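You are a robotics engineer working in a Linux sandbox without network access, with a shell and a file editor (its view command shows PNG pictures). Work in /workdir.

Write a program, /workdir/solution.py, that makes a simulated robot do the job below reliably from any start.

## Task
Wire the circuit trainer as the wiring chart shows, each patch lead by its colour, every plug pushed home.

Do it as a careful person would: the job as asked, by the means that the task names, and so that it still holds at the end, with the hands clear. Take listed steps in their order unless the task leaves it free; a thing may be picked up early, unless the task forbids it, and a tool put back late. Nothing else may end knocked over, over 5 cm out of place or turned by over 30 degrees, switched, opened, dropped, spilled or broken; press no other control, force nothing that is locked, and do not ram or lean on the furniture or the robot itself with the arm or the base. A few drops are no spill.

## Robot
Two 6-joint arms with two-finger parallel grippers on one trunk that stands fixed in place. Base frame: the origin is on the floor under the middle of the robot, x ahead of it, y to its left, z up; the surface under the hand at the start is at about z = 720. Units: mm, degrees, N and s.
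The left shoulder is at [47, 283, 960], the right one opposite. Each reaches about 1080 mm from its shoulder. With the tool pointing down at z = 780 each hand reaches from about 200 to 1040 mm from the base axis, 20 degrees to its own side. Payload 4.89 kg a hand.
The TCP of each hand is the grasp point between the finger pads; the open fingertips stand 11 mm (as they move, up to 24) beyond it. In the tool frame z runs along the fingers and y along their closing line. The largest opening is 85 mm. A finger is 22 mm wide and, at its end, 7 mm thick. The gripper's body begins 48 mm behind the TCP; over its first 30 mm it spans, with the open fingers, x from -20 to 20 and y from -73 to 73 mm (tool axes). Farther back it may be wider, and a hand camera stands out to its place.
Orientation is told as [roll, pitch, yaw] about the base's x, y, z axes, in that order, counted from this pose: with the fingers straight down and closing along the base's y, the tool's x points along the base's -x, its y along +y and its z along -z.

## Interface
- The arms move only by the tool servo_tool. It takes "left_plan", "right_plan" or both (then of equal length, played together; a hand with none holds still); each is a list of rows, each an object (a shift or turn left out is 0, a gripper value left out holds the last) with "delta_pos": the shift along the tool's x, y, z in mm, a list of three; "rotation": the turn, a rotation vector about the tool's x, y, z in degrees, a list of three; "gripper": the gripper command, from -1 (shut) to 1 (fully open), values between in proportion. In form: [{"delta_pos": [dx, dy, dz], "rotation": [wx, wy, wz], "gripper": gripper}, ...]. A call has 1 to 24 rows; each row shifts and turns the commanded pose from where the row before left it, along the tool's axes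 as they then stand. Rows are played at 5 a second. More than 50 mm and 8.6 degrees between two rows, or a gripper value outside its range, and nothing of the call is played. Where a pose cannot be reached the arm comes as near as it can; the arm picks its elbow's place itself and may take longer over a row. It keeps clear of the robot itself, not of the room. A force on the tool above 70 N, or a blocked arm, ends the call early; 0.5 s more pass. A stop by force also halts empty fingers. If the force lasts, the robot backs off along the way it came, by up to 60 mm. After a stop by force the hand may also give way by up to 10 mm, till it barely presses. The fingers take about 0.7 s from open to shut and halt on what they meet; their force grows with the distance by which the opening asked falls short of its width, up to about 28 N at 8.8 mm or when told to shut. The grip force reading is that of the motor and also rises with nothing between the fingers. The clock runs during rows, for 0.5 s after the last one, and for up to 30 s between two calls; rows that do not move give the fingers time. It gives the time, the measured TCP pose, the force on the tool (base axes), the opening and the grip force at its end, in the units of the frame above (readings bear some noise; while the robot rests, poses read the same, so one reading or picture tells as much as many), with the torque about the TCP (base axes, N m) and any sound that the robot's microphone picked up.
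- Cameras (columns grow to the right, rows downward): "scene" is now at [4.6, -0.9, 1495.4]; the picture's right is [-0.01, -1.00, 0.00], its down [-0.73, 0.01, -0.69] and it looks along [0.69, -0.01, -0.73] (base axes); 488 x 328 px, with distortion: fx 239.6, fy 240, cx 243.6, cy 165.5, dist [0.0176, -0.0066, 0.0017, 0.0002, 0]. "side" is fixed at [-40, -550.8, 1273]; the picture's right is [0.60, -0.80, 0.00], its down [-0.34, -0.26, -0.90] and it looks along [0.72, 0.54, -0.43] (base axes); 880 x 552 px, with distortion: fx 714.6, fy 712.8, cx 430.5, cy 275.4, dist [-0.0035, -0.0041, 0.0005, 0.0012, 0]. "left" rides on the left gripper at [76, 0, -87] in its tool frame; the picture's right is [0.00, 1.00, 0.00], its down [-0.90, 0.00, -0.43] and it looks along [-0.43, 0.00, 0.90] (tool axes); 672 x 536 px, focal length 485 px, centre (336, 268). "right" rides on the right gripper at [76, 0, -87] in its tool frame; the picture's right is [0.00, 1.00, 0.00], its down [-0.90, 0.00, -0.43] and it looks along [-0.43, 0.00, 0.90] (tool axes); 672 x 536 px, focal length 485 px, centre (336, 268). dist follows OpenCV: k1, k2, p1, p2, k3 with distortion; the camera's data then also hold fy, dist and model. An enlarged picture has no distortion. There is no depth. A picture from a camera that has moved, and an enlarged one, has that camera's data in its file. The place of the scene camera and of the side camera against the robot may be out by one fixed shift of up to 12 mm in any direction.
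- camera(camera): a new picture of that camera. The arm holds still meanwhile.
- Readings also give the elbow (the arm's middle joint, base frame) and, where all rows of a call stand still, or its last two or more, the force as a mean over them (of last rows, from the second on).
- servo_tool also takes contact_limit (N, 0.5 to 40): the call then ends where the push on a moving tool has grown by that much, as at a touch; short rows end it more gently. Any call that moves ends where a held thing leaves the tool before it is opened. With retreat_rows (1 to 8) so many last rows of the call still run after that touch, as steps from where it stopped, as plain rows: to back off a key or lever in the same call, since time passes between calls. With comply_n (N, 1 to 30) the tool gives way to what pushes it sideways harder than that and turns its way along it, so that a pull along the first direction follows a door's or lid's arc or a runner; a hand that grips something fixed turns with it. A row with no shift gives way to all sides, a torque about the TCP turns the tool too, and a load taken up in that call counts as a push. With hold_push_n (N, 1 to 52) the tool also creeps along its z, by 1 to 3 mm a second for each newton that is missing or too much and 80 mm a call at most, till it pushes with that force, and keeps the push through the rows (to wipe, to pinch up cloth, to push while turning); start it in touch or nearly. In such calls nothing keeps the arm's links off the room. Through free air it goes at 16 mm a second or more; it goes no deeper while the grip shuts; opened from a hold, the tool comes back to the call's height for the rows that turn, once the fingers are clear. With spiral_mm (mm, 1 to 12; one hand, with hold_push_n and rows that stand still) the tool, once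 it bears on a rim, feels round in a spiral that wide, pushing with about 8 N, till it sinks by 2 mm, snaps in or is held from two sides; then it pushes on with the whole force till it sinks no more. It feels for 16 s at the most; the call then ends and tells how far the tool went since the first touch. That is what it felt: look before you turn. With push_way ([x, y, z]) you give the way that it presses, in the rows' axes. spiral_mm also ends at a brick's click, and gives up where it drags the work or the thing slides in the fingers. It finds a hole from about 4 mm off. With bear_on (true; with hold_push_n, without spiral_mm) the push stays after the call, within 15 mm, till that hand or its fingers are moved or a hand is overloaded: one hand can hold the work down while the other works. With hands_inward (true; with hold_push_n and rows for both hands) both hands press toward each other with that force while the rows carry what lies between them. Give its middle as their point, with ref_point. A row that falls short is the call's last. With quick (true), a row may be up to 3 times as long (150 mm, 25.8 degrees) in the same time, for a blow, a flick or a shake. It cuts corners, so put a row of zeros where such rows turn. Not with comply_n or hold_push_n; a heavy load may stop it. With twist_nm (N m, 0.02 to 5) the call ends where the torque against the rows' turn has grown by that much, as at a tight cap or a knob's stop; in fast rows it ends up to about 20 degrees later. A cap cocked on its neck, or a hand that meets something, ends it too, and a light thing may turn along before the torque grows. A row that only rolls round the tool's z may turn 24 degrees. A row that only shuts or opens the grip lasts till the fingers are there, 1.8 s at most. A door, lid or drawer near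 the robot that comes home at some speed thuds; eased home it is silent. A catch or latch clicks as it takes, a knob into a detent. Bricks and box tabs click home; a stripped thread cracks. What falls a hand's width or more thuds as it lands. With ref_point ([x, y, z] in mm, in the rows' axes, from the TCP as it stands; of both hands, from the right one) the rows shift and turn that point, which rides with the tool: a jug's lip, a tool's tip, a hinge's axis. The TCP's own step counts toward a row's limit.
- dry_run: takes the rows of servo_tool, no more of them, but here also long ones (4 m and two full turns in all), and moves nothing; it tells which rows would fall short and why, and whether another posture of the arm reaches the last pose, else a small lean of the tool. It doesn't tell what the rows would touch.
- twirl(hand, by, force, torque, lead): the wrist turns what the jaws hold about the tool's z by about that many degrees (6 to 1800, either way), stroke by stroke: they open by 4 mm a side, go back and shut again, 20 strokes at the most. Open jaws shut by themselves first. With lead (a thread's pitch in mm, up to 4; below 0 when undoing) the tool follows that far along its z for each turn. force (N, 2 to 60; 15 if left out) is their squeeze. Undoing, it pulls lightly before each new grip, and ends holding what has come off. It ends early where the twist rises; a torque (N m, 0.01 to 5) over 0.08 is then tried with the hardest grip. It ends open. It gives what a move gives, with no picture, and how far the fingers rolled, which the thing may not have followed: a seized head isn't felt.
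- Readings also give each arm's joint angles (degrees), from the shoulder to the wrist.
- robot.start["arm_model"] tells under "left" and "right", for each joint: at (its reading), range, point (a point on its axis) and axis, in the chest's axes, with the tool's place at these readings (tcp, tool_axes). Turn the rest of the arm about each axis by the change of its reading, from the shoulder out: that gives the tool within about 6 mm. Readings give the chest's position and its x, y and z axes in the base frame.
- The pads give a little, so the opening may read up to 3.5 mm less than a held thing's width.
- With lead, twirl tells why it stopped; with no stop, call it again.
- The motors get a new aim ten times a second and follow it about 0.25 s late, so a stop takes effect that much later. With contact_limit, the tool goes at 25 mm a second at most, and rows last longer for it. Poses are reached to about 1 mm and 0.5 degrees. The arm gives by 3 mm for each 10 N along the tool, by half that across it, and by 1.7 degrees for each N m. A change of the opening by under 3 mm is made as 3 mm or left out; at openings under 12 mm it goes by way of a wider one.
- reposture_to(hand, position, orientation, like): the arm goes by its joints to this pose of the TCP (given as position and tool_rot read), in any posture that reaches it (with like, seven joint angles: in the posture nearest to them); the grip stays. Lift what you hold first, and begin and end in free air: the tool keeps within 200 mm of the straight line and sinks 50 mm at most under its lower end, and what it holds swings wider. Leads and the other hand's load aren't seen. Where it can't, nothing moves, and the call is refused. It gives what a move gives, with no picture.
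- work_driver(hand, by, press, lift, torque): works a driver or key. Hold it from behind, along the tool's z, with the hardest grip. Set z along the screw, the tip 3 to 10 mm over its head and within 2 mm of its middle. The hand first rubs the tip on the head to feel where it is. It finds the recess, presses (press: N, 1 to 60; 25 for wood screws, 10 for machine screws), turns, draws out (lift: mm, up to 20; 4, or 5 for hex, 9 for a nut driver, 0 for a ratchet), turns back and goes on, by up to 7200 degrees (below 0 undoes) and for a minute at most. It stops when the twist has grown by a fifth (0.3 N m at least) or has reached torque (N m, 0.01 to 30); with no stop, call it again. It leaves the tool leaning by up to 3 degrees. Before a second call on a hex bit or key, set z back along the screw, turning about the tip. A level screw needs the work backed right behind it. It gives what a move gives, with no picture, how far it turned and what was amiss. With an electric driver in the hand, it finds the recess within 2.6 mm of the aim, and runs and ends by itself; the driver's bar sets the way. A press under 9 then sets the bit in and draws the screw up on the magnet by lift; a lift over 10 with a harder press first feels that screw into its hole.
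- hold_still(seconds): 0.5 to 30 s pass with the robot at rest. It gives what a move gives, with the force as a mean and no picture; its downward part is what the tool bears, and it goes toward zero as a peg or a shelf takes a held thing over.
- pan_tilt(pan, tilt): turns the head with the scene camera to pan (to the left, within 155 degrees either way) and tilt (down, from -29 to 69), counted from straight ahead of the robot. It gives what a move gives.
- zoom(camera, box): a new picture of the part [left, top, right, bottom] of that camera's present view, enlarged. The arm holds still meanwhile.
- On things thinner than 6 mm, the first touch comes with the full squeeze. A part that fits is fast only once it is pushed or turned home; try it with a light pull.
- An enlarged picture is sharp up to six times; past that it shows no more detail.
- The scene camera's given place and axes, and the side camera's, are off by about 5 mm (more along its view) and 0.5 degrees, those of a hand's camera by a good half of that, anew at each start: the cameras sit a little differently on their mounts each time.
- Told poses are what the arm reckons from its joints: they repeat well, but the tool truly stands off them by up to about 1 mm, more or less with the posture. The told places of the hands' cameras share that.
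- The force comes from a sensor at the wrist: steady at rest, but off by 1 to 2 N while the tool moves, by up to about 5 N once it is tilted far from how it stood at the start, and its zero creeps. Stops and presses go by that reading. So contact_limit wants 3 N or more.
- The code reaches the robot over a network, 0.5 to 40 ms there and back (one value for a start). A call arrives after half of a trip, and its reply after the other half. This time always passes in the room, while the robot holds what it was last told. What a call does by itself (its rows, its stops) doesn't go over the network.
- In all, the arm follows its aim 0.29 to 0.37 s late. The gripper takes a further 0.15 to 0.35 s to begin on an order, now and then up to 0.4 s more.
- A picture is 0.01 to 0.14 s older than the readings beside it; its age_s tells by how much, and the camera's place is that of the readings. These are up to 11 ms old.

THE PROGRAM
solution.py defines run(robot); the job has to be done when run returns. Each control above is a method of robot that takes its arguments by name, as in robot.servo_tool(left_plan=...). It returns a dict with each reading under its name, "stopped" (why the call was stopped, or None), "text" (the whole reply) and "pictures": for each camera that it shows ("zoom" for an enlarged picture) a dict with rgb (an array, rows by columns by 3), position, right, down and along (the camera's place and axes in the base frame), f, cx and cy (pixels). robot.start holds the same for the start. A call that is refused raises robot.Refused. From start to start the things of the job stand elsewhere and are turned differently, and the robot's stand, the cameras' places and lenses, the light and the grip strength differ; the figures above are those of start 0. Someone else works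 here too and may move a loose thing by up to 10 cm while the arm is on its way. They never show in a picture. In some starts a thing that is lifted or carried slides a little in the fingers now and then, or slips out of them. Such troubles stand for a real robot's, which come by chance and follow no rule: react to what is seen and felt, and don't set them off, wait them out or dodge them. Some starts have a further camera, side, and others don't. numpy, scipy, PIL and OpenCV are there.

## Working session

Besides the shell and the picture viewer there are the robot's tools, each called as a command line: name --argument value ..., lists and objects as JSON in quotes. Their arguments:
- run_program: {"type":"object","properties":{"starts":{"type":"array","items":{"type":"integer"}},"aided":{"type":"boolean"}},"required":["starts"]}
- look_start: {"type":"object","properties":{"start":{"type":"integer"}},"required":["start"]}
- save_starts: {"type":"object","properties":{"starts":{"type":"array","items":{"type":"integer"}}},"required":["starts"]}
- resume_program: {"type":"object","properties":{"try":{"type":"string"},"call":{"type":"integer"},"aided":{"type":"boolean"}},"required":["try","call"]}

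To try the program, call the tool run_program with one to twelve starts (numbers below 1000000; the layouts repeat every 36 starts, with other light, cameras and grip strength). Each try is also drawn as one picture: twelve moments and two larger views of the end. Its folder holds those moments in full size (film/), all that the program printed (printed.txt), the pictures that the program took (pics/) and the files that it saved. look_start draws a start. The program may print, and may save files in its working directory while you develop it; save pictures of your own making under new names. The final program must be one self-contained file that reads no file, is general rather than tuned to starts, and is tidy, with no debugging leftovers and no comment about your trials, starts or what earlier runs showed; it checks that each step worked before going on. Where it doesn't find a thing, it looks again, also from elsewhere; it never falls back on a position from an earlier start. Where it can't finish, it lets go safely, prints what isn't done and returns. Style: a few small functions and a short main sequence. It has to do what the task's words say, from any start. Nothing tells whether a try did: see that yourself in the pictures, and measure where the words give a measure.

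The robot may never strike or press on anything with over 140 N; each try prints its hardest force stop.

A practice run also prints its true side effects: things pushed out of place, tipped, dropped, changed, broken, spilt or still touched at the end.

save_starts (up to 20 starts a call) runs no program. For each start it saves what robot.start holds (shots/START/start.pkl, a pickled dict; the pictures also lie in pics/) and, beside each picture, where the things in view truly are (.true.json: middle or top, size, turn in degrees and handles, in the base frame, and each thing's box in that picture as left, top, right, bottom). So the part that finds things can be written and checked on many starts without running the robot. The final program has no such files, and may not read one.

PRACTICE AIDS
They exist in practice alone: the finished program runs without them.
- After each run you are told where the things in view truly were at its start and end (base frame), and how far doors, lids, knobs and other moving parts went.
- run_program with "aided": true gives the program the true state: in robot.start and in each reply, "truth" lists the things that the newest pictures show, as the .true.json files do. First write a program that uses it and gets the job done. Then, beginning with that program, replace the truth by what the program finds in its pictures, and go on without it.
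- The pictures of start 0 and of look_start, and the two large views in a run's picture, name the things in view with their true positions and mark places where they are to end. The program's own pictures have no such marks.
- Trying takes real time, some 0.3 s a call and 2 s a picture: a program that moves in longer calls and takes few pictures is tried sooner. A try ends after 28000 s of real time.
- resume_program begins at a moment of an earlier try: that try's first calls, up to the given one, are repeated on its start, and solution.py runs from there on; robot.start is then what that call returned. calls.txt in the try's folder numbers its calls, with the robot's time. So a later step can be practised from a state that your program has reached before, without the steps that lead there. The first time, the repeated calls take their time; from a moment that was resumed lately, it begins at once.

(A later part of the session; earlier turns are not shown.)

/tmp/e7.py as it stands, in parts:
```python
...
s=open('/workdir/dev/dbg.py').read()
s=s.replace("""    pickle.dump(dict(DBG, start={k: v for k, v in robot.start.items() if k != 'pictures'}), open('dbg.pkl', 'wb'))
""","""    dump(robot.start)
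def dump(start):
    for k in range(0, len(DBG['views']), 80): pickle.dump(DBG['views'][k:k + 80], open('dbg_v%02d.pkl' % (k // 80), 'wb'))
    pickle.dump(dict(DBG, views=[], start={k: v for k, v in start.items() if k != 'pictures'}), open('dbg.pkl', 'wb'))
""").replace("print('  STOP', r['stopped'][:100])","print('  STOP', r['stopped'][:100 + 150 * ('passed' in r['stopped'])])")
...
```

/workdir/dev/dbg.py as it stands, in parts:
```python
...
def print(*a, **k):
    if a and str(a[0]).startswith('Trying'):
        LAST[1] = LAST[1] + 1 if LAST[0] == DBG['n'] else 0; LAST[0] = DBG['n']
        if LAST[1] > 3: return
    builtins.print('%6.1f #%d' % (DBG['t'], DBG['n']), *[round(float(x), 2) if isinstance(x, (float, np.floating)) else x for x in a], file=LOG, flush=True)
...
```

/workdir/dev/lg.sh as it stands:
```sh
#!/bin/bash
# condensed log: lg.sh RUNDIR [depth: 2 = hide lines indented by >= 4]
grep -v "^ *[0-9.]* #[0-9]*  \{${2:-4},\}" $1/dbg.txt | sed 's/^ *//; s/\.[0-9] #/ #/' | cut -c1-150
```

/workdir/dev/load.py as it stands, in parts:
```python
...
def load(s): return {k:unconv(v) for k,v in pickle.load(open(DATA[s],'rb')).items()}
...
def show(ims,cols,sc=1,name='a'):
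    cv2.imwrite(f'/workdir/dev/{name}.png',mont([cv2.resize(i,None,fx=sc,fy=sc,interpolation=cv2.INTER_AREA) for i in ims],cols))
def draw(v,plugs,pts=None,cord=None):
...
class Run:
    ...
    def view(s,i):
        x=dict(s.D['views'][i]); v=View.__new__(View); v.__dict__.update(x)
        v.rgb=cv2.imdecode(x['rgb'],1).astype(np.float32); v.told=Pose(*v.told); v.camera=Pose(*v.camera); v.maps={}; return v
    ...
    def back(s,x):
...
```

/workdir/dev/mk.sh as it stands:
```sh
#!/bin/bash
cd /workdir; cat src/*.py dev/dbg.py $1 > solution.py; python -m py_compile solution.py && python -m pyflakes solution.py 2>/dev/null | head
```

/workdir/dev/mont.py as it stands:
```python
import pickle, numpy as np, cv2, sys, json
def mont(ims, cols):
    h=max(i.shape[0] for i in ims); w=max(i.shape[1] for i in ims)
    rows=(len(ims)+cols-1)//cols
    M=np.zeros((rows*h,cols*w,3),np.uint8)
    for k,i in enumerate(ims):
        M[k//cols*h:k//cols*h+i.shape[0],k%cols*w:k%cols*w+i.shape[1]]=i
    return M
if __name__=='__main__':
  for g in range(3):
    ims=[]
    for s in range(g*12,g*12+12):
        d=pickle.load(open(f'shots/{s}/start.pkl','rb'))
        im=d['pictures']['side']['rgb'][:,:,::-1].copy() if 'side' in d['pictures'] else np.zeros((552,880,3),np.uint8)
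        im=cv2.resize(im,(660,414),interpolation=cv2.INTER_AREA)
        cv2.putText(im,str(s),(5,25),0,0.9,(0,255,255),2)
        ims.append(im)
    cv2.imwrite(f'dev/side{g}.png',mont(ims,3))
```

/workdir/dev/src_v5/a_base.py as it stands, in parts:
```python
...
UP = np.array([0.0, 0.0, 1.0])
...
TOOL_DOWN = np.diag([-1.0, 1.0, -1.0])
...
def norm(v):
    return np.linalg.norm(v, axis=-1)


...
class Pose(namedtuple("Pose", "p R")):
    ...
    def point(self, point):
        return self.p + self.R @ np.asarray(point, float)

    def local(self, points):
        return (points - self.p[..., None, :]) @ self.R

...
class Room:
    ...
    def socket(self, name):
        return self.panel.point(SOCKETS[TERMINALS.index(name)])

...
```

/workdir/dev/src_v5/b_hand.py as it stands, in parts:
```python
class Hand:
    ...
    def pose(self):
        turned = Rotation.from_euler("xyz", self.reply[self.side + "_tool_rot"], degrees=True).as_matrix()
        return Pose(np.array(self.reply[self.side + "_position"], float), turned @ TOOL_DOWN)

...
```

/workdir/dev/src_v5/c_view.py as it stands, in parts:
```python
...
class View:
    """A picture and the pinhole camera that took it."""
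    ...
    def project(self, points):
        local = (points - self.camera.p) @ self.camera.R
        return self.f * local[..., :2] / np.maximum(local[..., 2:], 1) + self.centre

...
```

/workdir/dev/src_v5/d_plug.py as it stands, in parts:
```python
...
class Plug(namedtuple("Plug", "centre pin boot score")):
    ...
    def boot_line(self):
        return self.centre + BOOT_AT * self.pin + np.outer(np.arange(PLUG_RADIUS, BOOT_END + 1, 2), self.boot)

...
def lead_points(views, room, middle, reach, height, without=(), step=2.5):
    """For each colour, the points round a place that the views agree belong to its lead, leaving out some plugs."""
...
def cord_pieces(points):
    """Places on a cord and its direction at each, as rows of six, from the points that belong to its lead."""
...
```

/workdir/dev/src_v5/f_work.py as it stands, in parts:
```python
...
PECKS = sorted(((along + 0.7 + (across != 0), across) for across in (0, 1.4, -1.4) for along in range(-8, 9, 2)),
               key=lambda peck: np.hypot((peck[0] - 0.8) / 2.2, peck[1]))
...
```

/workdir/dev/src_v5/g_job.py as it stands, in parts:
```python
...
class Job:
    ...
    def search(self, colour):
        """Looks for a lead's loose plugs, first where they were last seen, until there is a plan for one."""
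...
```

View /workdir/dev/a.png

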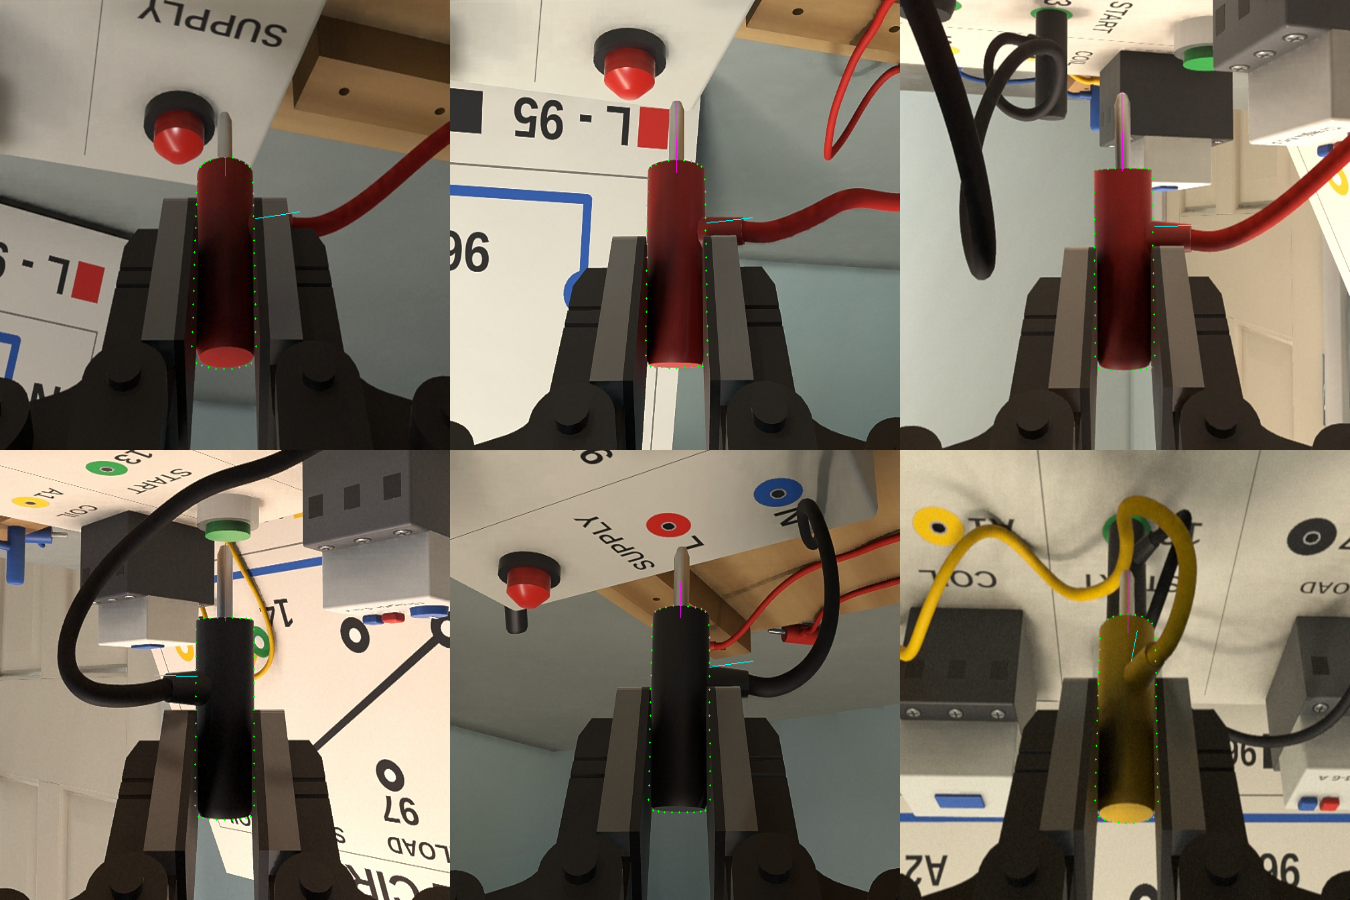

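```bash
cd /workdir && python - <<'EOF'
import json,glob
f=glob.glob('shots/72/**/*.true.json',recursive=True)[0]
T=json.load(open(f))
T=T if isinstance(T,list) else T.get('things',T)
for t in T[:3]+T[-3:]: print(t)
EOF
cat > dev/exp1.py <<'EOF'
def body(robot):
    side = 'left' if robot.start['left_position'][2] < 950 else 'right'
    def tell(tag):
        r = robot.camera(camera='scene'); T = r['truth']; r2 = robot.camera(camera=side); T = T + r2['truth']
        p = np.array(r[side + '_position']) if side + '_position' in r else None
        print(tag, p, r.get(side + '_tool_rot'), r.get(side + '_force'), r.get(side + '_torque'))
        P = robot.start[side + '_position']
        t = min([t for t in T if 'plug' in t['name']], key=lambda t: norm(np.array(t['centre']) - P)); print(t)
        if tag == 'over': print([t for t in T if t['name'] == 'circuit trainer'][0])
        for cam in ('scene', 'side'):
            try: pic = robot.camera(camera=cam)['pictures'][cam]
            except Exception: continue
            c = View(pic).project(np.array(t['centre']) - 15 * UP)
            z = robot.zoom(camera=cam, box=[int(c[0] - 22), int(c[1] - 18), int(c[0] + 22), int(c[1] + 18)])['pictures']['zoom']
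            cv2.imwrite('z_%s_%s.png' % (tag, cam), np.asarray(z['rgb'], np.uint8)[:, :, ::-1])
    print(robot.start[side + '_position'], robot.start[side + '_tool_rot'], robot.start[side + '_force'])
    tell('over')
    R = Rotation.from_euler("xyz", robot.start[side + "_tool_rot"], degrees=True).as_matrix() @ TOOL_DOWN
    r = robot.servo_tool(**{side + '_plan': [{'delta_pos': (R.T @ -UP).tolist()}] * 22}, contact_limit=5)
    print(r[side + '_position'], r[side + '_tool_rot'], r[side + '_force'], r['stopped'])
    tell('down')
EOF
dev/mk.sh "dev/exp.py dev/exp1.py"
```

```text
{'name': 'red patch lead', 'centre': [707.0, 416.0, 734.0], 'corners': [[682.0, 486.0, 746.0], [703.0, 351.0, 729.0], [739.0, 332.0, 734.0], [696.0, 489.0, 731.0]], 'top_z': 755.0, 'box': [73, 420, 200, 529]}
{'name': 'red patch plug', 'centre': [689.0, 352.0, 726.0], 'size': [13.0, 13.0, 48.0], 'yaw': -175.0, 'tilt': 90, 'foot_top_z': [719.0, 734.0], 'box': [192, 435, 232, 467]}
{'name': 'red patch plug', 'centre': [744.0, 319.0, 735.0], 'size': [13.0, 13.0, 48.0], 'yaw': 119.0, 'tilt': 90, 'foot_top_z': [728.0, 742.0], 'box': [173, 406, 219, 424]}
{'name': 'blue patch plug', 'centre': [728.0, -452.0, 726.0], 'size': [13.0, 13.0, 48.0], 'yaw': 40.0, 'tilt': 90, 'foot_top_z': [719.0, 734.0], 'box': [528, 227, 541, 238]}
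{'name': 'circuit trainer', 'centre': [668.0, -50.0, 778.0], 'size': [320.0, 180.0, 98.0], 'yaw': -90.0, 'tilt': 0, 'foot_top_z': [729.0, 826.0], 'box': [319, 213, 555, 374]}
{'name': 'trainer kit board', 'centre': [613.0, -50.0, 733.0], 'size': [740.0, 330.0, 27.0], 'yaw': -90.0, 'tilt': 0, 'foot_top_z': [720.0, 747.0], 'box': [183, 228, 681, 530]}
```

resume_program --try "035_start91" --call 116 --aided true

```text
start 91: the program ran to its end; ended at 174 s after 13 calls; force stops 0; side effects: wr black a is still touched; picture: runs/036_start91/film.png
truly, at the start (base frame, mm): red patch lead middle [634.0, 355.0, 735.0]; red patch plug middle [706.0, 440.0, 726.0], turned 44.0 degrees; red patch plug middle [739.0, 334.0, 757.0], turned -92.0 degrees; black patch lead middle [709.0, 281.0, 747.0]; black patch plug middle [781.0, 292.0, 735.0], turned -86.0 degrees; black patch plug middle [806.0, 239.0, 726.0], turned -2.0 degrees; yellow patch lead middle [688.0, -159.0, 742.0]; yellow patch plug middle [770.0, -152.0, 735.0], turned -92.0 degrees; yellow patch plug middle [773.0, -195.0, 735.0], turned 24.0 degrees; blue patch lead middle [693.0, -320.0, 735.0]; blue patch plug middle [757.0, -249.0, 735.0], turned -44.0 degrees; blue patch plug middle [747.0, -316.0, 735.0], turned 107.0 degrees; circuit trainer middle [674.0, 47.0, 778.0], turned -92.0 degrees; trainer kit board middle [619.0, 48.0, 733.0], turned -92.0 degrees
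truly, at the end (base frame, mm): red patch lead middle [634.0, 355.0, 735.0]; red patch plug middle [706.0, 440.0, 727.0], turned 44.0 degrees; red patch plug middle [739.0, 334.0, 757.0], turned -92.0 degrees; black patch lead middle [655.0, 208.0, 763.0]; black patch plug middle [616.0, 103.0, 796.0], turned -123.0 degrees; black patch plug middle [802.0, 228.0, 727.0], turned -174.0 degrees; yellow patch lead middle [688.0, -159.0, 742.0]; yellow patch plug middle [770.0, -152.0, 735.0], turned -92.0 degrees; yellow patch plug middle [773.0, -195.0, 735.0], turned 22.0 degrees; blue patch lead middle [693.0, -320.0, 735.0]; blue patch plug middle [757.0, -249.0, 736.0], turned -44.0 degrees; blue patch plug middle [747.0, -316.0, 736.0], turned 107.0 degrees; trainer kit board middle [619.0, 48.0, 733.0], turned -92.0 degrees; circuit trainer middle [674.0, 47.0, 778.0], turned -92.0 degrees; wiring chart middle [952.0, -2.0, 853.0], turned -90.0 degrees
```

resume_program --try "035_start77" --call 177 --aided true

```text
start 77: the program ran to its end; ended at 255 s after 13 calls; force stops 0; side effects: wr black a is still touched; picture: runs/037_start77/film.png
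truly, at the start (base frame, mm): red patch lead middle [686.0, 322.0, 736.0]; red patch plug middle [796.0, 354.0, 735.0], turned -10.0 degrees; red patch plug middle [773.0, 290.0, 757.0], turned -90.0 degrees; black patch lead middle [811.0, 197.0, 766.0]; black patch plug middle [810.0, 253.0, 735.0], turned -28.0 degrees; black patch plug middle [846.0, 170.0, 729.0], turned 64.0 degrees; yellow patch lead middle [867.0, -191.0, 773.0]; yellow patch plug middle [800.0, -204.0, 735.0], turned -9.0 degrees; yellow patch plug middle [806.0, -242.0, 735.0], turned -26.0 degrees; blue patch lead middle [749.0, -373.0, 731.0]; blue patch plug middle [773.0, -290.0, 757.0], turned -90.0 degrees; blue patch plug middle [822.0, -346.0, 735.0], turned 125.0 degrees; circuit trainer middle [718.0, 0.0, 778.0], turned -90.0 degrees; trainer kit board middle [663.0, 0.0, 733.0], turned -90.0 degrees; wiring chart middle [952.0, -79.0, 853.0], turned -92.0 degrees
truly, at the end (base frame, mm): red patch lead middle [686.0, 322.0, 736.0]; red patch plug middle [796.0, 354.0, 735.0], turned -10.0 degrees; red patch plug middle [773.0, 290.0, 757.0], turned -90.0 degrees; black patch lead middle [725.0, 114.0, 768.0]; black patch plug middle [656.0, 55.0, 796.0], turned -82.0 degrees; black patch plug middle [824.0, 134.0, 741.0], turned -144.0 degrees; yellow patch lead middle [867.0, -191.0, 773.0]; blue patch lead middle [749.0, -373.0, 731.0]; blue patch plug middle [773.0, -290.0, 757.0], turned -90.0 degrees; blue patch plug middle [822.0, -346.0, 735.0], turned 123.0 degrees; trainer kit board middle [663.0, 0.0, 733.0], turned -90.0 degrees; circuit trainer middle [718.0, 0.0, 778.0], turned -90.0 degrees; wiring chart middle [952.0, -79.0, 853.0], turned -92.0 degrees
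```

resume_program --try "035_start104" --call 212 --aided true

```text
start 104: the program ran to its end; ended at 319 s after 13 calls; force stops 0; side effects: wr red a is still touched; picture: runs/038_start104/film.png
truly, at the start (base frame, mm): red patch lead middle [460.0, 428.0, 735.0]; red patch plug middle [562.0, 506.0, 726.0], turned 13.0 degrees; red patch plug middle [547.0, 369.0, 735.0], turned 3.0 degrees; black patch lead middle [551.0, 335.0, 738.0]; black patch plug middle [648.0, 324.0, 726.0], turned 42.0 degrees; black patch plug middle [573.0, 295.0, 757.0], turned -90.0 degrees; yellow patch lead middle [474.0, -118.0, 737.0]; yellow patch plug middle [573.0, -95.0, 757.0], turned -90.0 degrees; yellow patch plug middle [573.0, -140.0, 757.0], turned -90.0 degrees; blue patch lead middle [538.0, -284.0, 731.0]; blue patch plug middle [573.0, -190.0, 757.0], turned -90.0 degrees; blue patch plug middle [614.0, -281.0, 726.0], turned 121.0 degrees; wiring chart middle [795.0, 4.0, 853.0], turned -104.0 degrees; circuit trainer middle [518.0, 100.0, 778.0], turned -90.0 degrees; trainer kit board middle [463.0, 100.0, 733.0], turned -90.0 degrees
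truly, at the end (base frame, mm): red patch lead middle [445.0, 331.0, 759.0]; red patch plug middle [500.0, 225.0, 793.0], turned -155.0 degrees; red patch plug middle [544.0, 354.0, 748.0], turned -89.0 degrees; black patch lead middle [451.0, 162.0, 773.0]; black patch plug middle [500.0, 40.0, 783.0], turned 143.0 degrees; black patch plug middle [456.0, 155.0, 783.0], turned -92.0 degrees; yellow patch lead middle [474.0, -118.0, 737.0]; yellow patch plug middle [573.0, -95.0, 757.0], turned -90.0 degrees; yellow patch plug middle [573.0, -140.0, 757.0], turned -90.0 degrees; blue patch lead middle [538.0, -284.0, 731.0]; blue patch plug middle [573.0, -190.0, 757.0], turned -90.0 degrees; blue patch plug middle [614.0, -281.0, 726.0], turned 121.0 degrees; circuit trainer middle [518.0, 100.0, 778.0], turned -90.0 degrees; trainer kit board middle [463.0, 100.0, 733.0], turned -90.0 degrees; wiring chart middle [795.0, 4.0, 853.0], turned -104.0 degrees
```

```bash
cd /workdir && for d in 036_start91 037_start77 038_start104; do cat runs/$d/dbg.txt | cut -c1-200; done; cat > dev/t_q.py <<'EOF'
exec(open('/workdir/dev/load.py').read())
for name,i in (('035_start91',23),('035_start77',43),('035_start104',54)):
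    R=Run(name); e=R.events[i+1]; hand,room,held,t=R.back(e['args'])
    print(name,e['name'],'socket',room.socket(t),'touch',room.socket(t)-hand.aim.R@held.tip,'tip',held.tip,'closing',hand.aim.R[:,1])
ims=[cv2.resize(cv2.imread(f),(330,270)) for f in sorted(glob.glob('/workdir/runs/03[678]_*/z_down*.png'))]
show(ims,3,1)
EOF
python dev/t_q.py
```

```text
   0.0 #0 [606.9, 87.4, 832.0] [-0.1, -45.0, 60.2] [1.3, 0.2, -0.5]
   0.0 #0 over None None None None
   0.0 #0 {'name': 'black patch plug', 'centre': [616.0, 104.0, 803.0], 'size': [13.0, 13.0, 48.0], 'yaw': -123.0, 'tilt': 1, 'foot_top_z': [779.0, 827.0]}
   0.0 #0 {'name': 'circuit trainer', 'centre': [674.0, 47.0, 778.0], 'size': [320.0, 180.0, 98.0], 'yaw': -92.0, 'tilt': 0, 'foot_top_z': [729.0, 826.0]}
   0.0 #0 [606.7, 86.8, 825.2] [-0.1, -44.9, 60.2] [1.0, 0.4, -0.4] stopped in row 10 (left hand): the force on the tool changed by as much as was asked; the commanded pose now lies on the row's line,
   0.0 #0 down None None None None
   0.0 #0 {'name': 'black patch plug', 'centre': [616.0, 103.0, 796.0], 'size': [13.0, 13.0, 48.0], 'yaw': -123.0, 'tilt': 1, 'foot_top_z': [772.0, 820.0]}
   0.0 #0 [640.1, 69.7, 829.3] [-0.4, -59.8, -44.6] [-1.2, 2.5, 0.4]
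   0.0 #0 over None None None None
   0.0 #0 {'name': 'black patch plug', 'centre': [656.0, 54.0, 803.0], 'size': [13.0, 13.0, 48.0], 'yaw': -82.0, 'tilt': 1, 'foot_top_z': [779.0, 828.0]}
   0.0 #0 {'name': 'circuit trainer', 'centre': [718.0, 0.0, 778.0], 'size': [320.0, 180.0, 98.0], 'yaw': -90.0, 'tilt': 0, 'foot_top_z': [729.0, 826.0]}
   0.0 #0 [640.1, 70.2, 821.4] [-0.4, -59.8, -44.6] [-1.1, 2.2, 0.1] stopped in row 12 (left hand): the force on the tool changed by as much as was asked; the commanded pose now lies on the row's line
   0.0 #0 down None None None None
   0.0 #0 {'name': 'black patch plug', 'centre': [656.0, 55.0, 796.0], 'size': [13.0, 13.0, 48.0], 'yaw': -82.0, 'tilt': 0, 'foot_top_z': [772.0, 820.0]}
   0.0 #0 [485.0, 220.7, 830.7] [0.2, -30.2, 15.2] [-0.2, 1.3, -0.9]
   0.0 #0 over None None None None
   0.0 #0 {'name': 'red patch plug', 'centre': [500.0, 225.0, 804.0], 'size': [13.0, 13.0, 48.0], 'yaw': -155.0, 'tilt': 1, 'foot_top_z': [779.0, 828.0]}
   0.0 #0 {'name': 'circuit trainer', 'centre': [518.0, 100.0, 778.0], 'size': [320.0, 180.0, 98.0], 'yaw': -90.0, 'tilt': 0, 'foot_top_z': [729.0, 826.0]}
   0.0 #0 [485.0, 220.4, 820.4] [0.5, -30.2, 15.1] [0.5, 2.1, -1.4] stopped in row 13 (left hand): the force on the tool changed by as much as was asked; the commanded pose now lies on the row's line,
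   0.0 #0 down None None None None
   0.0 #0 {'name': 'red patch plug', 'centre': [500.0, 225.0, 793.0], 'size': [13.0, 13.0, 48.0], 'yaw': -155.0, 'tilt': 1, 'foot_top_z': [769.0, 817.0]}
035_start91 set_in socket [615.47 104.83 772.53] touch [606.56  87.07 825.81] tip [23.64  1.27 51.69] closing [-0.87  0.5  -0.  ]
035_start77 set_in socket [655.6   54.87 773.7 ] touch [640.25  70.32 823.26] tip [31.88  0.07 43.75] closing [ 0.71  0.71 -0.  ]
035_start104 set_in socket [500.87 225.09 773.28] touch [484.61 220.43 824.55] tip [11.17  0.05 52.81] closing [-0.26  0.96  0.  ]
```

```bash
cd /workdir && cat > dev/t_q.py <<'EOF'
exec(open('/workdir/dev/load.py').read())
import re
import matplotlib; matplotlib.use('Agg')
EOF
cat > dev/t_q.py <<'EOF'
exec(open('/workdir/dev/load.py').read())
import re
rows=[]
for f in glob.glob('/workdir/runs/0[23][056]_*/dbg.txt'):
    lean=None
    for l in open(f):
        m=re.search(r'PLAN .* lean (-?\d+)',l)
        if m: lean=int(m.group(1))
        m=re.search(r'set in (\w+) pecks (\d+) at (\S+) (\S+) depth (\S+)',l)
        if m and lean is not None: rows.append([float(x) for x in m.groups()[1:]]+[lean])
A=np.array(rows); print(len(A)); P=np.array(PECKS); print(P[:10].tolist())
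one=A[A[:,0]==1]; print('first',len(one),one[:,1:3].mean(0),one[:,1:3].std(0), np.percentile(norm(one[:,1:3]-one[:,1:3].mean(0)),[50,75,90,97]))
print('all',A[:,1:3].mean(0),A[:,1:3].std(0))
for r in sorted(A[A[:,0]>1].tolist()): print(int(r[0]),P[min(int(r[0])-1,26)],r[1:], end=' ; ')
for lo,hi in ((-90,-30),(-20,5),(10,20),(25,35),(40,50),(55,65)):
    B=A[(A[:,4]>=lo)&(A[:,4]<=hi)]; print('\nlean',lo,hi,len(B),np.median(B[:,1:3],0),B[:,1:3].std(0),(B[:,0]==1).mean(),end='')
EOF
python dev/t_q.py
```

```text
298
[[0.7, 0.0], [2.7, 0.0], [-1.3, 0.0], [1.7, 1.4], [1.7, -1.4], [-0.30000000000000004, 1.4], [-0.30000000000000004, -1.4], [4.7, 0.0], [-3.3, 0.0], [3.7, 1.4]]
first 233 [ 0.83 -0.13] [0.46 0.44] [0.53 0.72 0.94 1.22]
all [ 0.63 -0.13] [1.21 0.52]
2 [2.7 0. ] [1.5, -0.3, 13.0, 0.0] ; 2 [2.7 0. ] [1.7, -0.0, 9.9, 0.0] ; 2 [2.7 0. ] [1.8, 0.0, 14.5, 0.0] ; 2 [2.7 0. ] [2.0, 0.6, 8.4, -59.0] ; 2 [2.7 0. ] [2.1, 0.1, 12.6, -75.0] ; 2 [2.7 0. ] [2.3, 0.3, 10.4, 15.0] ; 2 [2.7 0. ] [2.3, 0.3, 15.6, 29.0] ; 2 [2.7 0. ] [2.5, -0.3, 8.1, 29.0] ; 2 [2.7 0. ] [2.6, -0.8, 8.6, 0.0] ; 2 [2.7 0. ] [3.2, -0.5, 15.5, 59.0] ; 2 [2.7 0. ] [3.2, 0.1, 7.2, 59.0] ; 2 [2.7 0. ] [6.8, -1.2, 12.8, 0.0] ; 3 [-1.3  0. ] [-2.1, -0.6, 13.5, 45.0] ; 3 [-1.3  0. ] [-1.6, -0.1, 9.2, 59.0] ; 3 [-1.3  0. ] [-1.5, -0.4, 8.7, 29.0] ; 3 [-1.3  0. ] [-1.1, -0.4, 9.4, 45.0] ; 3 [-1.3  0. ] [-1.1, -0.2, 9.3, 59.0] ; 3 [-1.3  0. ] [-1.1, 0.5, 10.5, -75.0] ; 3 [-1.3  0. ] [-1.0, -0.3, 9.1, 45.0] ; 3 [-1.3  0. ] [-1.0, 0.4, 14.2, 59.0] ; 3 [-1.3  0. ] [-0.7, -0.1, 9.9, 45.0] ; 3 [-1.3  0. ] [-0.6, -0.3, 9.1, 29.0] ; 3 [-1.3  0. ] [-0.6, -0.1, 11.7, 59.0] ; 3 [-1.3  0. ] [-0.6, -0.1, 13.8, 45.0] ; 3 [-1.3  0. ] [-0.6, -0.0, 9.6, 59.0] ; 3 [-1.3  0. ] [-0.6, 0.2, 9.1, 59.0] ; 3 [-1.3  0. ] [-0.5, -0.5, 10.1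, 44.0] ; 3 [-1.3  0. ] [-0.5, 0.1, 7.9, 29.0] ; 3 [-1.3  0. ] [-0.5, 0.6, 8.2, 45.0] ; 3 [-1.3  0. ] [-0.4, 0.0, 8.9, 45.0] ; 3 [-1.3  0. ] [-0.4, -0.0, 9.3, 45.0] ; 3 [-1.3  0. ] [-0.4, 0.4, 14.3, 45.0] ; 3 [-1.3  0. ] [-0.3, -0.1, 13.5, 59.0] ; 3 [-1.3  0. ] [-0.1, -0.2, 12.7, 59.0] ; 3 [-1.3  0. ] [0.1, -0.1, 9.8, 45.0] ; 4 [1.7 1.4] [1.2, 0.6, 14.6, 59.0] ; 4 [1.7 1.4] [1.7, 0.8, 9.1, 45.0] ; 4 [1.7 1.4] [2.2, 0.8, 8.3, 29.0] ; 4 [1.7 1.4] [2.3, 0.7, 7.2, 29.0] ; 4 [1.7 1.4] [2.3, 0.7, 8.0, 29.0] ; 5 [ 1.7 -1.4] [0.8, 0.9, 4.6, 59.0] ; 5 [ 1.7 -1.4] [1.3, -1.2, 8.6, 45.0] ; 6 [-0.3  1.4] [-0.6, 1.0, 9.1, 29.0] ; 6 [-0.3  1.4] [-0.6, 1.0, 9.1, 59.0] ; 6 [-0.3  1.4] [0.1, 1.2, 13.9, 29.0] ; 6 [-0.3  1.4] [0.2, 0.1, 9.1, 29.0] ; 6 [-0.3  1.4] [0.3, 1.4, 8.8, 45.0] ; 6 [-0.3  1.4] [1.1, -2.5, 16.8, 59.0] ; 7 [-0.3 -1.4] [-1.2, -0.5, 12.7, -59.0] ; 7 [-0.3 -1.4] [-0.8, -0.2, 13.7, 45.0] ; 7 [-0.3 -1.4] [0.1, -0.9, 13.9, 45.0] ; 7 [-0.3 -1.4] [0.1, -0.8, 14.2, 59.0] ; 7 [-0.3 -1.4] [0.2, -0.6, 10.3, 29.0] ; 8 [4.7 0. ] [4.1, -0.6, 9.2, 29.0] ; 9 [-3.3  0. ] [-3.7, -0.1, 5.8, 59.0] ; 9 [-3.3  0. ] [-3.5, -0.3, 7.1, 45.0] ; 9 [-3.3  0. ] [-3.0, 0.7, 6.5, 59.0] ; 9 [-3.3  0. ] [-2.3, 0.2, 9.1, 45.0] ; 9 [-3.3  0. ] [-2.1, -0.3, 11.0, 59.0] ; 9 [-3.3  0. ] [-1.8, 0.6, 8.1, 29.0] ; 11 [ 3.7 -1.4] [2.9, -2.2, 10.4, 0.0] ; 18 [-4.3 -1.4] [-3.3, -1.1, 9.1, 29.0] ; 23 [-6.3 -1.4] [-5.9, -1.1, 6.3, 59.0] ; 23 [-6.3 -1.4] [-5.7, -1.9, 8.5, 45.0] ; 25 [-7.3  0. ] [-6.7, -0.9, 5.4, 45.0] ; 
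lean -90 -30 12 [0.4  0.25] [1.05 0.33] 0.6666666666666666
lean -20 5 63 [ 1.1 -0.2] [0.84 0.5 ] 0.9047619047619048
lean 10 20 26 [ 0.9 -0.1] [0.51 0.32] 0.9615384615384616
lean 25 35 82 [ 0.9 -0.2] [0.95 0.52] 0.8170731707317073
lean 40 50 77 [ 0.6 -0.2] [1.38 0.55] 0.7402597402597403
lean 55 65 38 [ 0.2 -0.1] [1.64 0.6 ] 0.5
```

```bash
cd /workdir && for d in runs/02[1-9]_* runs/035_*; do grep -B6 -A5 "UNHOOK" $d/dbg.txt 2>/dev/null| grep "set in\|Trying\|PLAN\|STOP\|UNHOOK\|drawn\|heard\|laid" | sed "s|^ *|${d#runs/} |" | cut -c1-130; done; for d in runs/026_* runs/035_*; do grep "PANEL" $d/dbg.txt | tail -1 | grep -o "slid.*" | sed "s|^|${d#runs/} |"; done
```

```text
024_start52 303.8 #203   UNHOOK at -118,50,91 F 2,-1,-0 anchor -18,-60,0
024_start52 315.8 #206     drawn to 105,-5,170 F -0,-1,0
024_start52 332.5 #210   laid at -150,31,-7 tilt 22
026_start67 863.5 #572 e168 PLAN r blue 97,-294,-37 -> N lean 59 cost 5.5/3.9 tilt 31
026_start67 902.4 #584   UNHOOK at -79,125,112 F -1,-4,1 anchor -62,-125,0
026_start67 917.4 #588     drawn to 106,-0,243 F -2,0,1
026_start67 975.0 #620   set in N pecks 9 at -3.0 0.7 depth 6.5 boot -1,10,-0
035_start108 656.9 #448 e126 PLAN r yellow 87,-178,-34 -> None slack 166 cost 17.4/9.4 tilt 13
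035_start108 672.0 #456   UNHOOK at -15,-108,120 F -1,2,-2 anchor -62,-60,0
035_start108 677.3 #458   heard : pop
035_start108 684.0 #460     drawn to 105,-83,272 F -1,1,-0
035_start108 700.7 #466   laid at -47,-86,41 tilt 13
035_start88 366.0 #260 e70 PLAN r black -48,25,5 -> None slack 53 cost 12.7/4.7 tilt 19
035_start88 384.8 #269   UNHOOK at -98,18,74 F 1,2,-2 anchor -62,55,0
035_start88 387.7 #271 Trying again: the right hand did not arrive (stopped in row 2 (right hand): the force on the tool changed b
035_start88 2575.0 #1985 e502 PLAN r black -63,53,16 -> None slack 59 cost 13.7/5.7 tilt 34
035_start88 2596.7 #1994   UNHOOK at -81,21,92 F 1,-0,-3 anchor -18,-60,0
035_start88 2601.5 #1996 Trying again: the right hand did not arrive (stopped in row 4 (right hand): the force on the tool changed
026_start63 slid -5,2,1
026_start65 slid -2,0,1
026_start68 slid -6,-1,-1
035_start108 slid 36,-14,14
```

```bash
cd /workdir && cat > dev/t_q.py <<'EOF'
exec(open('/workdir/dev/load.py').read())
R=Run('035_start108'); e=R.events[126]; job,colour,plan,views=R.back(e['args'])
room=job.room; V=[R.view(k) for k in views]
pts=lead_points(V,room,plan.plug.centre,120,110,[plan.plug])['yellow']
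pc=cord_pieces(pts)
print(room.kit.local(plan.grasp.pose.point([0,0,20])[None]))
pieces = np.r_[[np.r_[plan.plug.boot_line[-1] + 3 * plan.plug.boot, plan.plug.boot]], pc]
gaps = norm(pieces[:, None, :3] - pieces[:, :3])
slacks = 10 + dijkstra(gaps * np.clip(gaps / 20, 1, 2), indices=0)
print([(int(s),*room.kit.local(p[None,:3])[0].round().astype(int).tolist()) for s,p in sorted(zip(slacks,pieces),key=lambda x:x[0])])
show([draw(v,[plan.plug],cord=pc[:,:3]) for v in V],2,1)
EOF
python dev/t_q.py
```

```text
[[ -12.53 -104.75   20.98]]
[(10, 68, -173, -26), (22, 58, -166, -27), (27, 53, -167, -21), (28, 51, -166, -23), (35, 46, -167, -17), (36, 44, -166, -18), (43, 39, -167, -14), (52, 33, -168, -5), (57, 28, -166, -5), (63, 24, -166, 0), (64, 22, -165, -2), (107, 3, -144, 8), (111, 2, -140, 7), (116, 1, -135, 10), (126, 1, -125, 12), (134, 1, -118, 13), (140, 2, -111, 12), (145, 4, -106, 15), (151, 5, -101, 13), (154, 2, -111, 32), (155, -11, -107, 26), (162, 13, -93, 18), (163, -17, -104, 23), (171, -24, -100, 20), (172, 20, -87, 20), (174, 22, -85, 16)]
```

View /workdir/dev/a.png

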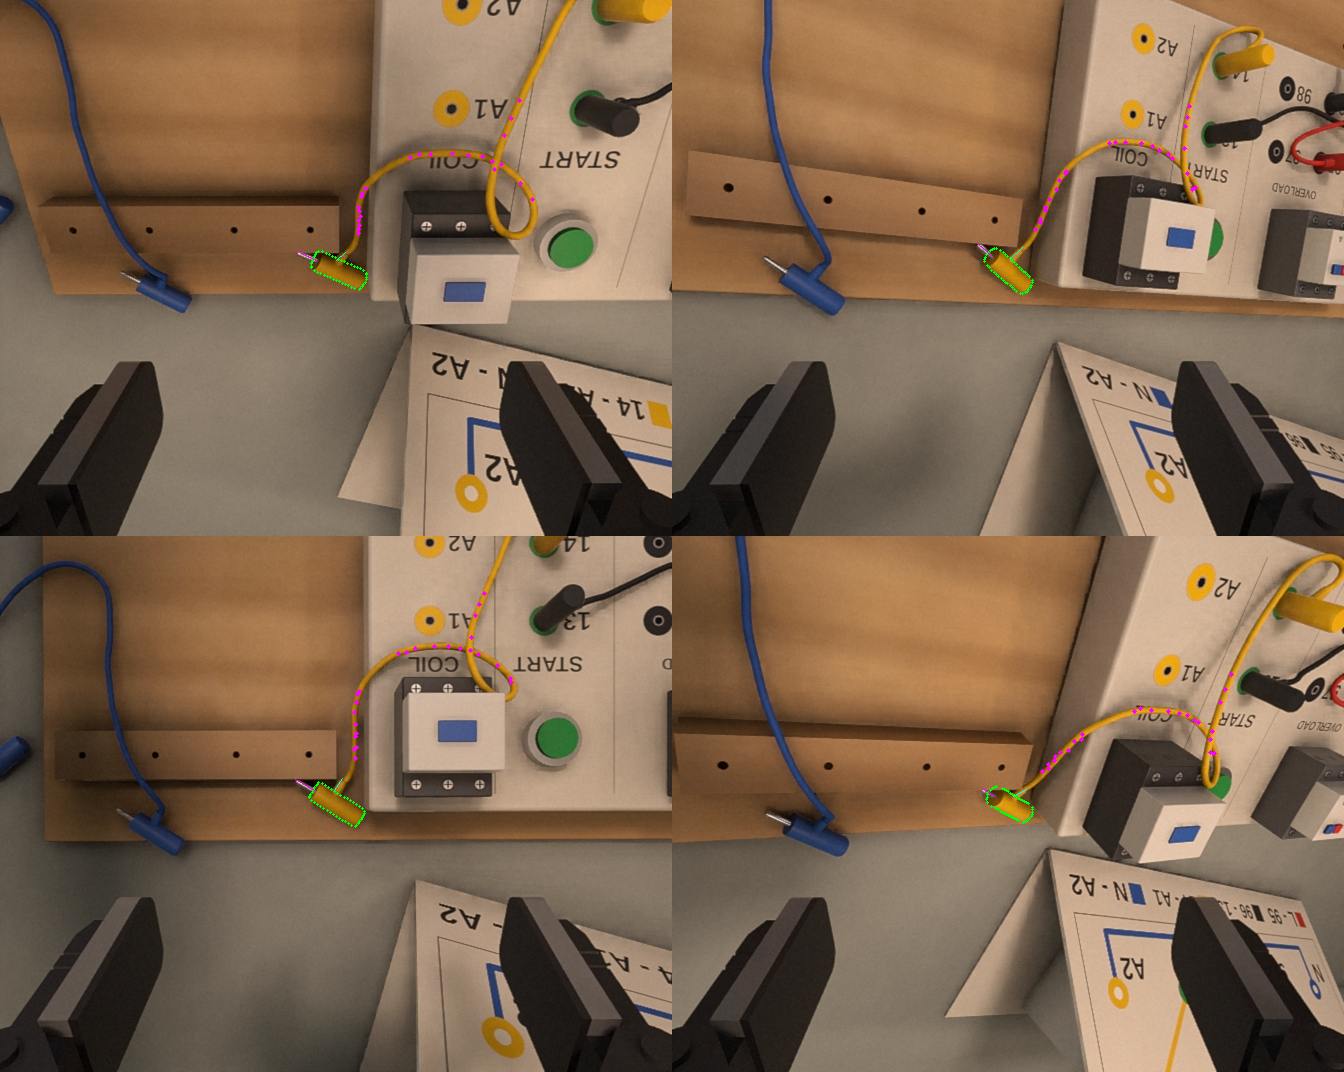

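```bash
cd /workdir && for d in runs/035_*; do grep -B7 -A2 "out of reach" $d/dbg.txt | grep -v stand | sed "s|^ *|${d#runs/} |" | cut -c1-170; done; grep -h "dry:" runs/035_*/dbg.txt | cut -c1-260 | head -8; dev/lg.sh runs/035_start77 | grep -v "v[0-9]*+[0-9] @[-0-9,]* *$" | cut -c1-130 | sed -n '1,60p'
```

```text
035_start74 308.2 #207 e52 yellow v42+4 @53,350 
035_start74 308.2 #207 e53 blue v42+4 @53,350 
035_start74 308.2 #207 e54 red v42+4 @53,350 51,411,-47 pin 8,-6,-0 s0.80  | 55,290,-10 pin -0,-0,-10 s0.74 
035_start74 308.2 #208 e56 PLAN l red 51,411,-47 -> L lean 29 cost 3.4/1.9 tilt 60
035_start74 320.9 #213     look e57 v46 [-0.5 -1.  -0.3] ang 1 s0.94 
035_start74 323.4 #215       force [-0.4  1.   4.9] z -64.2 w 0.0
035_start74 324.9 #216 Trying again: the fingers did not close on the plug
035_start74 340.0 #221 Trying again: the left hand did not arrive (out of reach)
035_start74 349.4 #233 e59 yellow v47+4 @53,350 
035_start74 349.4 #233 e60 blue v47+4 @53,350 
035_start99 1357.4 #856 e237 PLAN l yellow -63,-60,16 -> 14 lean 14 cost 2.4/1.3 tilt 12
035_start99 1369.0 #860     look e238 v169 [-0.1 -0.2  0.1] ang 1 s0.87 
035_start99 1373.7 #862       force [0.5 0.6 0.2] z -17.2 w 12.8
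035_start99 1374.6 #863       force [  2.2   0.  -13.2] z -17.1 w 12.8
035_start99 1382.8 #867   heard : pop
035_start99 1409.6 #876   laid at -144,-285,-12 tilt 58
035_start99 1415.5 #879 Trying again: there is no clear way for the left hand
035_start99 1423.7 #884 Trying again: the left hand did not arrive (out of reach)
035_start99 1427.5 #886     drift [-1.8 -0.8  0.6]
035_start99 1435.8 #898 e241 yellow v170+4 @-149,-288 -161,-330,-28 pin 6,3,7 s0.76 
1460.7 #1062     dry: right hand would fall short: row 5 (row 5: the arm would meet the robot's body; short by 25.0 mm and 7.0 degrees; no clear posture reaches the last pose from here; it does with the tool turned by [-14
1460.7 #1063     dry: right hand would fall short: row 6, 7 (row 6: the arm would meet the robot's body; short by 20.0 mm and 8.0 degrees; no clear posture reaches the last pose from here; it does with the tool turned by [
1460.7 #1064     dry: right hand would fall short: row 4 (row 4: the arm would meet the robot's body; short by 10.0 mm and 2.0 degrees; no clear posture reaches the last pose from here; it does with the tool turned by [-14
1521.9 #1104     dry: right hand would fall short: row 5, 6 (row 5: the arm would meet the robot's body; short by 13.0 mm and 7.0 degrees; no clear posture reaches the last pose from here; it does with the tool turned by [
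1612.0 #1060     dry: left hand would fall short: row 24 (row 24: the arm would meet the robot's body; short by 27.0 mm and 0.0 degrees; no clear posture reaches the last pose from here; it does with the tool turned by [4.
1636.6 #1088     dry: left hand would fall short: row 24 (row 24: the arm would meet the robot's body; short by 16.0 mm and 0.0 degrees; no clear posture reaches the last pose from here; it does with the tool turned by [8.
1435.8 #899     dry: right hand would fall short: row 9, 10, 11 (row 9: the arm would meet the robot's body; short by 27.0 mm and 0.0 degrees; no clear posture reaches the last pose from here; it does with the tool turned
1435.8 #900     dry: right hand would fall short: row 21, 22, 23, 24 (row 21: the arm would meet the robot's body; short by 33.0 mm and 0.0 degrees; no clear posture reaches the last pose from here; it does with the tool 
61 #56 e0 PANEL v14 home    
77 #70 e9 red v18+4 @60,290 79,361,-38 pin -2,-10,1 s0.88  | 55,290,-11 pin 0,0,-10 s0.84 
77 #70 e12 black v18+4 @60,290 89,246,-38 pin 5,9,0 s0.71  | 121,174,-38 pin -7,1,7 s0.52 
77 #71 e14 PLAN l black 89,246,-38 -> None slack 10 cost 14.7/6.7 tilt 0
115 #83   laid at -69,235,-15 tilt 15
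133 #99 e18 black v22+4 @-91,245 -62,218,-38 pin -3,9,-0 s0.76  | -18,166,-27 pin -5,1,9 s0.45 
133 #100 e20 PLAN l black -62,218,-38 -> None slack 10 cost 13.9/3.4 tilt 46
163 #111   laid at -138,280,-9 tilt 47
179 #127 e24 black v26+4 @-163,288 -119,274,-37 pin -10,-1,0 s0.64  | 14,170,-28 pin 9,-1,-4 s0.35 
179 #128 e26 PLAN l black -119,274,-37 -> 96 lean 29 cost 3.6/3.2 tilt 60
188 #133 Trying again: the fingers met something on their way to the plug
206 #148 e28 PANEL v31 home    
217 #160 e39 black v35+4 @-53,222 -119,275,-38 pin -10,-1,-0 s0.77  | -12,164,-38 pin -10,-0,0 s0.34 
217 #161 e41 PLAN l black -119,275,-38 -> 96 lean 59 cost 4.4/4.0 tilt 30
395 #265   laid at -148,279,-15 tilt 30
401 #268 Trying again: the pin did not find socket 96
409 #273   heard : thud
417 #283 e46 PANEL v41 home    
428 #295 e57 black v45+4 @-150,279 19,194,7 pin 6,-4,-7 s0.59  | -3,203,29 pin 5,-5,-6 s0.54 
441 #305 e59 black v45+7 @8,199 32,169,-13 pin 8,2,-6 s0.44  | 63,166,-29 pin -5,1,8 s0.35 
441 #306 e61 PLAN l black 32,169,-13 -> 96 lean 45 cost 9.9/9.2 tilt 54
456 #313 Trying again: the fingers did not close on the plug
476 #328 e63 PANEL v53 home    
488 #340 e74 black v57+4 @8,199 69,188,-18 pin 8,4,-4 s0.66  | -50,164,-32 pin -9,-0,-4 s0.45 
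488 #341 e76 PLAN l black 69,188,-18 -> 96 lean 44 cost 4.0/3.0 tilt 22
537 #364   set in 96 pecks 1 at 0.8 -0.8 depth 10.4 boot -5,8,0
566 #385 e81 PANEL v63 home 96   cov 95:8 
577 #397 e92 black v67+4 @-50,164 -110,8,-37 pin -7,-8,-0 s0.70 
585 #407 e94 black v67+7 @-110,8 -109,8,-37 pin -7,-7,0 s0.67 
585 #408 e96 PLAN l black -109,8,-37 -> None slack 34 cost 12.1/4.1 tilt 45
619 #420   laid at -56,227,14 tilt 44
635 #436 e100 black v74+4 @-69,246 -26,166,-37 pin -10,-0,0 s0.58 
643 #446 e102 black v74+7 @-26,166 -26,166,-36 pin -10,0,1 s0.49 
655 #458 e106 black v81+4 @-120,260 -21,169,-26 pin -6,2,8 s0.42 
663 #468 e108 black v81+7 @-21,169 -26,166,-36 pin -10,0,1 s0.49 
675 #480 e112 black v88+4 @60,290 -22,167,-35 pin -10,0,2 s0.40 
683 #490 e114 black v88+7 @-22,167 -26,166,-33 pin -10,0,1 s0.37 
750 #564 e136 blue v115+4 @128,-110 53,-284,-7 pin 1,-3,-9 s0.70 
750 #564 e137 yellow v115+4 @128,-110 80,-212,-37 pin 2,10,0 s0.90  | 84,-249,-37 pin 4,9,1 s0.86 
750 #564 e138 black v115+4 @128,-110 -14,41,16 pin 1,-7,7 s0.44 
768 #586 e142 black v122+4 @-122,-260 42,-201,14 pin 8,2,-6 s0.39 
778 #596 e144 black v122+7 @42,-201 109,-236,-35 pin 5,-6,-6 s0.32 
778 #597 e146 PLAN r black 109,-236,-35 -> 13 lean 45 cost 12.5/10.9 tilt 14
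794 #605 Trying again: the fingers did not close on the plug
814 #620 e148 PANEL v130 home 96    
830 #634 e157 black v134+4 @-26,166 -26,167,-37 pin -10,0,0 s0.60 
830 #635 e159 PLAN l black -26,167,-37 -> None slack 96 cost 17.5/7.0 tilt 54
842 #641 Trying again: the fingers did not close on the plug
859 #656 e160 PANEL v138 home 96    
869 #668 e169 black v142+4 @-26,167 -26,166,-37 pin -10,-0,0 s0.59 
877 #678 e171 black v142+7 @-26,166 -26,167,-36 pin -10,0,1 s0.53 
897 #702 e175 black v153+4 @60,290 -22,166,-33 pin -9,-1,3 s0.45 
924 #736 e181 black v164+4 @-80,0 -29,164,-18 pin 2,-0,-10 s0.35 
932 #746 e183 black v164+7 @-29,164 -25,166,-36 pin -10,0,0 s0.54 
932 #747 e185 PLAN l black -25,166,-36 -> None slack 19 cost 15.2/4.7 tilt 46
960 #758   laid at -77,262,-9 tilt 46
978 #774 e187 black v171+4 @-73,264 -49,204,-37 pin -9,-4,0 s0.73 
978 #775 e189 PLAN l black -49,204,-37 -> 13 lean 44 cost 5.6/4.2 tilt 45
1022 #792   set in 13 pecks 1 at 0.8 -1.0 depth 10.2 boot 7,-7,0
1051 #814 e194 PANEL v177 home 13 96   cov 95:6 
```

```bash
cd /workdir && awk '{n=$2; sub("#","",n); if (n+0>=745 && n+0<=885) print}' runs/035_start99/dbg.txt | grep -v "stand\|v[0-9]*+[0-9] @[-0-9,]* *$" | cut -c1-120; grep -n -A9 "set in 14" runs/035_start99/dbg.txt | cut -c1-100 | head -12;  sed -n '215,222p' runs/035_start74/calls.txt | cut -c1-200
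```

```text
1180.3 #748     look e191 v145 [0.  0.2 0.3] ang 0 s0.79 
1190.9 #752   set in N pecks 1 at 1.2 0.4 depth 9.7 boot -8,6,-0
1197.8 #756       force [ 1.9  0.3 -0.9] z 56.9 w 0.0
1204.3 #759       force [-3.1 -2.5 22.7] z 4.6 w 0.0
1205.6 #760       heard : snap
1205.6 #760       force [-0.9 -1.1 18.3] z 0.0 w 0.0
1210.8 #764     drift [1.9 0.1 0.2]
1217.8 #774 e194 PANEL v146 home 13 95 96 A1 A2 L N   cov 14:18 
1217.8 #774 e203 SWEEP 14
1221.7 #775       force [ 1.2  0.4 -0.7] z 194.9 w 0.0
1255.1 #793 e204 PANEL v150 home 13 95 96 A1 A2 L N   cov 14:14 
1255.1 #793 e213 SWEEP 14
1259.2 #794       force [ 1.1  0.6 -0.6] z 195.2 w 0.0
1294.0 #812 e214 PANEL v154 home 13 95 96 A1 A2 L N   cov 14:19 
1294.0 #812 e223 SWEEP 14
1298.2 #813       force [ 1.4  0.4 -1. ] z 194.1 w 0.0
1331.5 #831 e224 PANEL v158 home 13 95 96 A1 A2 L N   cov 14:17 
1342.1 #843 e233 yellow v162+4 @-62,-60 -63,-60,17 pin 0,-0,-10 s0.38 
1357.4 #855 e235 yellow v162+7 @-64,-60 -63,-60,16 pin 0,-0,-10 s0.35 
1357.4 #856 e237 PLAN l yellow -63,-60,16 -> 14 lean 14 cost 2.4/1.3 tilt 12
1369.0 #860     look e238 v169 [-0.1 -0.2  0.1] ang 1 s0.87 
1373.7 #862       force [0.5 0.6 0.2] z -17.2 w 12.8
1374.6 #863       force [  2.2   0.  -13.2] z -17.1 w 12.8
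1382.8 #867   heard : pop
1409.6 #876   laid at -144,-285,-12 tilt 58
1415.5 #879 Trying again: there is no clear way for the left hand
1423.7 #884 Trying again: the left hand did not arrive (out of reach)
145: 825.0 #512   set in 14 pecks 1 at 0.8 0.2 depth 10.3 boot -10,1,0
146- 832.6 #516       force [ 1.   0.5 -0.8] z 56.6 w 0.0
147- 838.3 #519       heard : snap
148- 838.3 #519       force [ 0.2 -0.6 13.9] z 0.7 w 0.0
149- 853.5 #533       stand L fill 1.00 s0.72 [-0.6 -0.4 -1. ]
150- 853.5 #533       stand 95 fill 1.00 s0.90 [ 0.1 -0.4  0.1]
151- 853.5 #533       stand 13 fill 0.93 s0.85 [ 0.   0.6 -1.9]
152- 853.5 #533       stand 96 fill 1.00 s0.64 [ 1.   0.3 -2.6]
153- 853.5 #533       stand 14 fill 0.94 s0.90 [-0.3  0.5 -1.2]
154- 853.5 #533 e133 PANEL v99 home 13 14 95 96 L    
--
279:1528.6 #950   set in 14 pecks 1 at 0.1 -0.5 depth 12.6 boot -2,10,0
215 323.4 s servo_tool
216 324.9 s servo_tool
217 327.0 s servo_tool
218 332.8 s servo_tool
219 334.9 s servo_tool
220 334.9 s dry_run
221 340.0 s servo_tool
222 340.0 s dry_run
```

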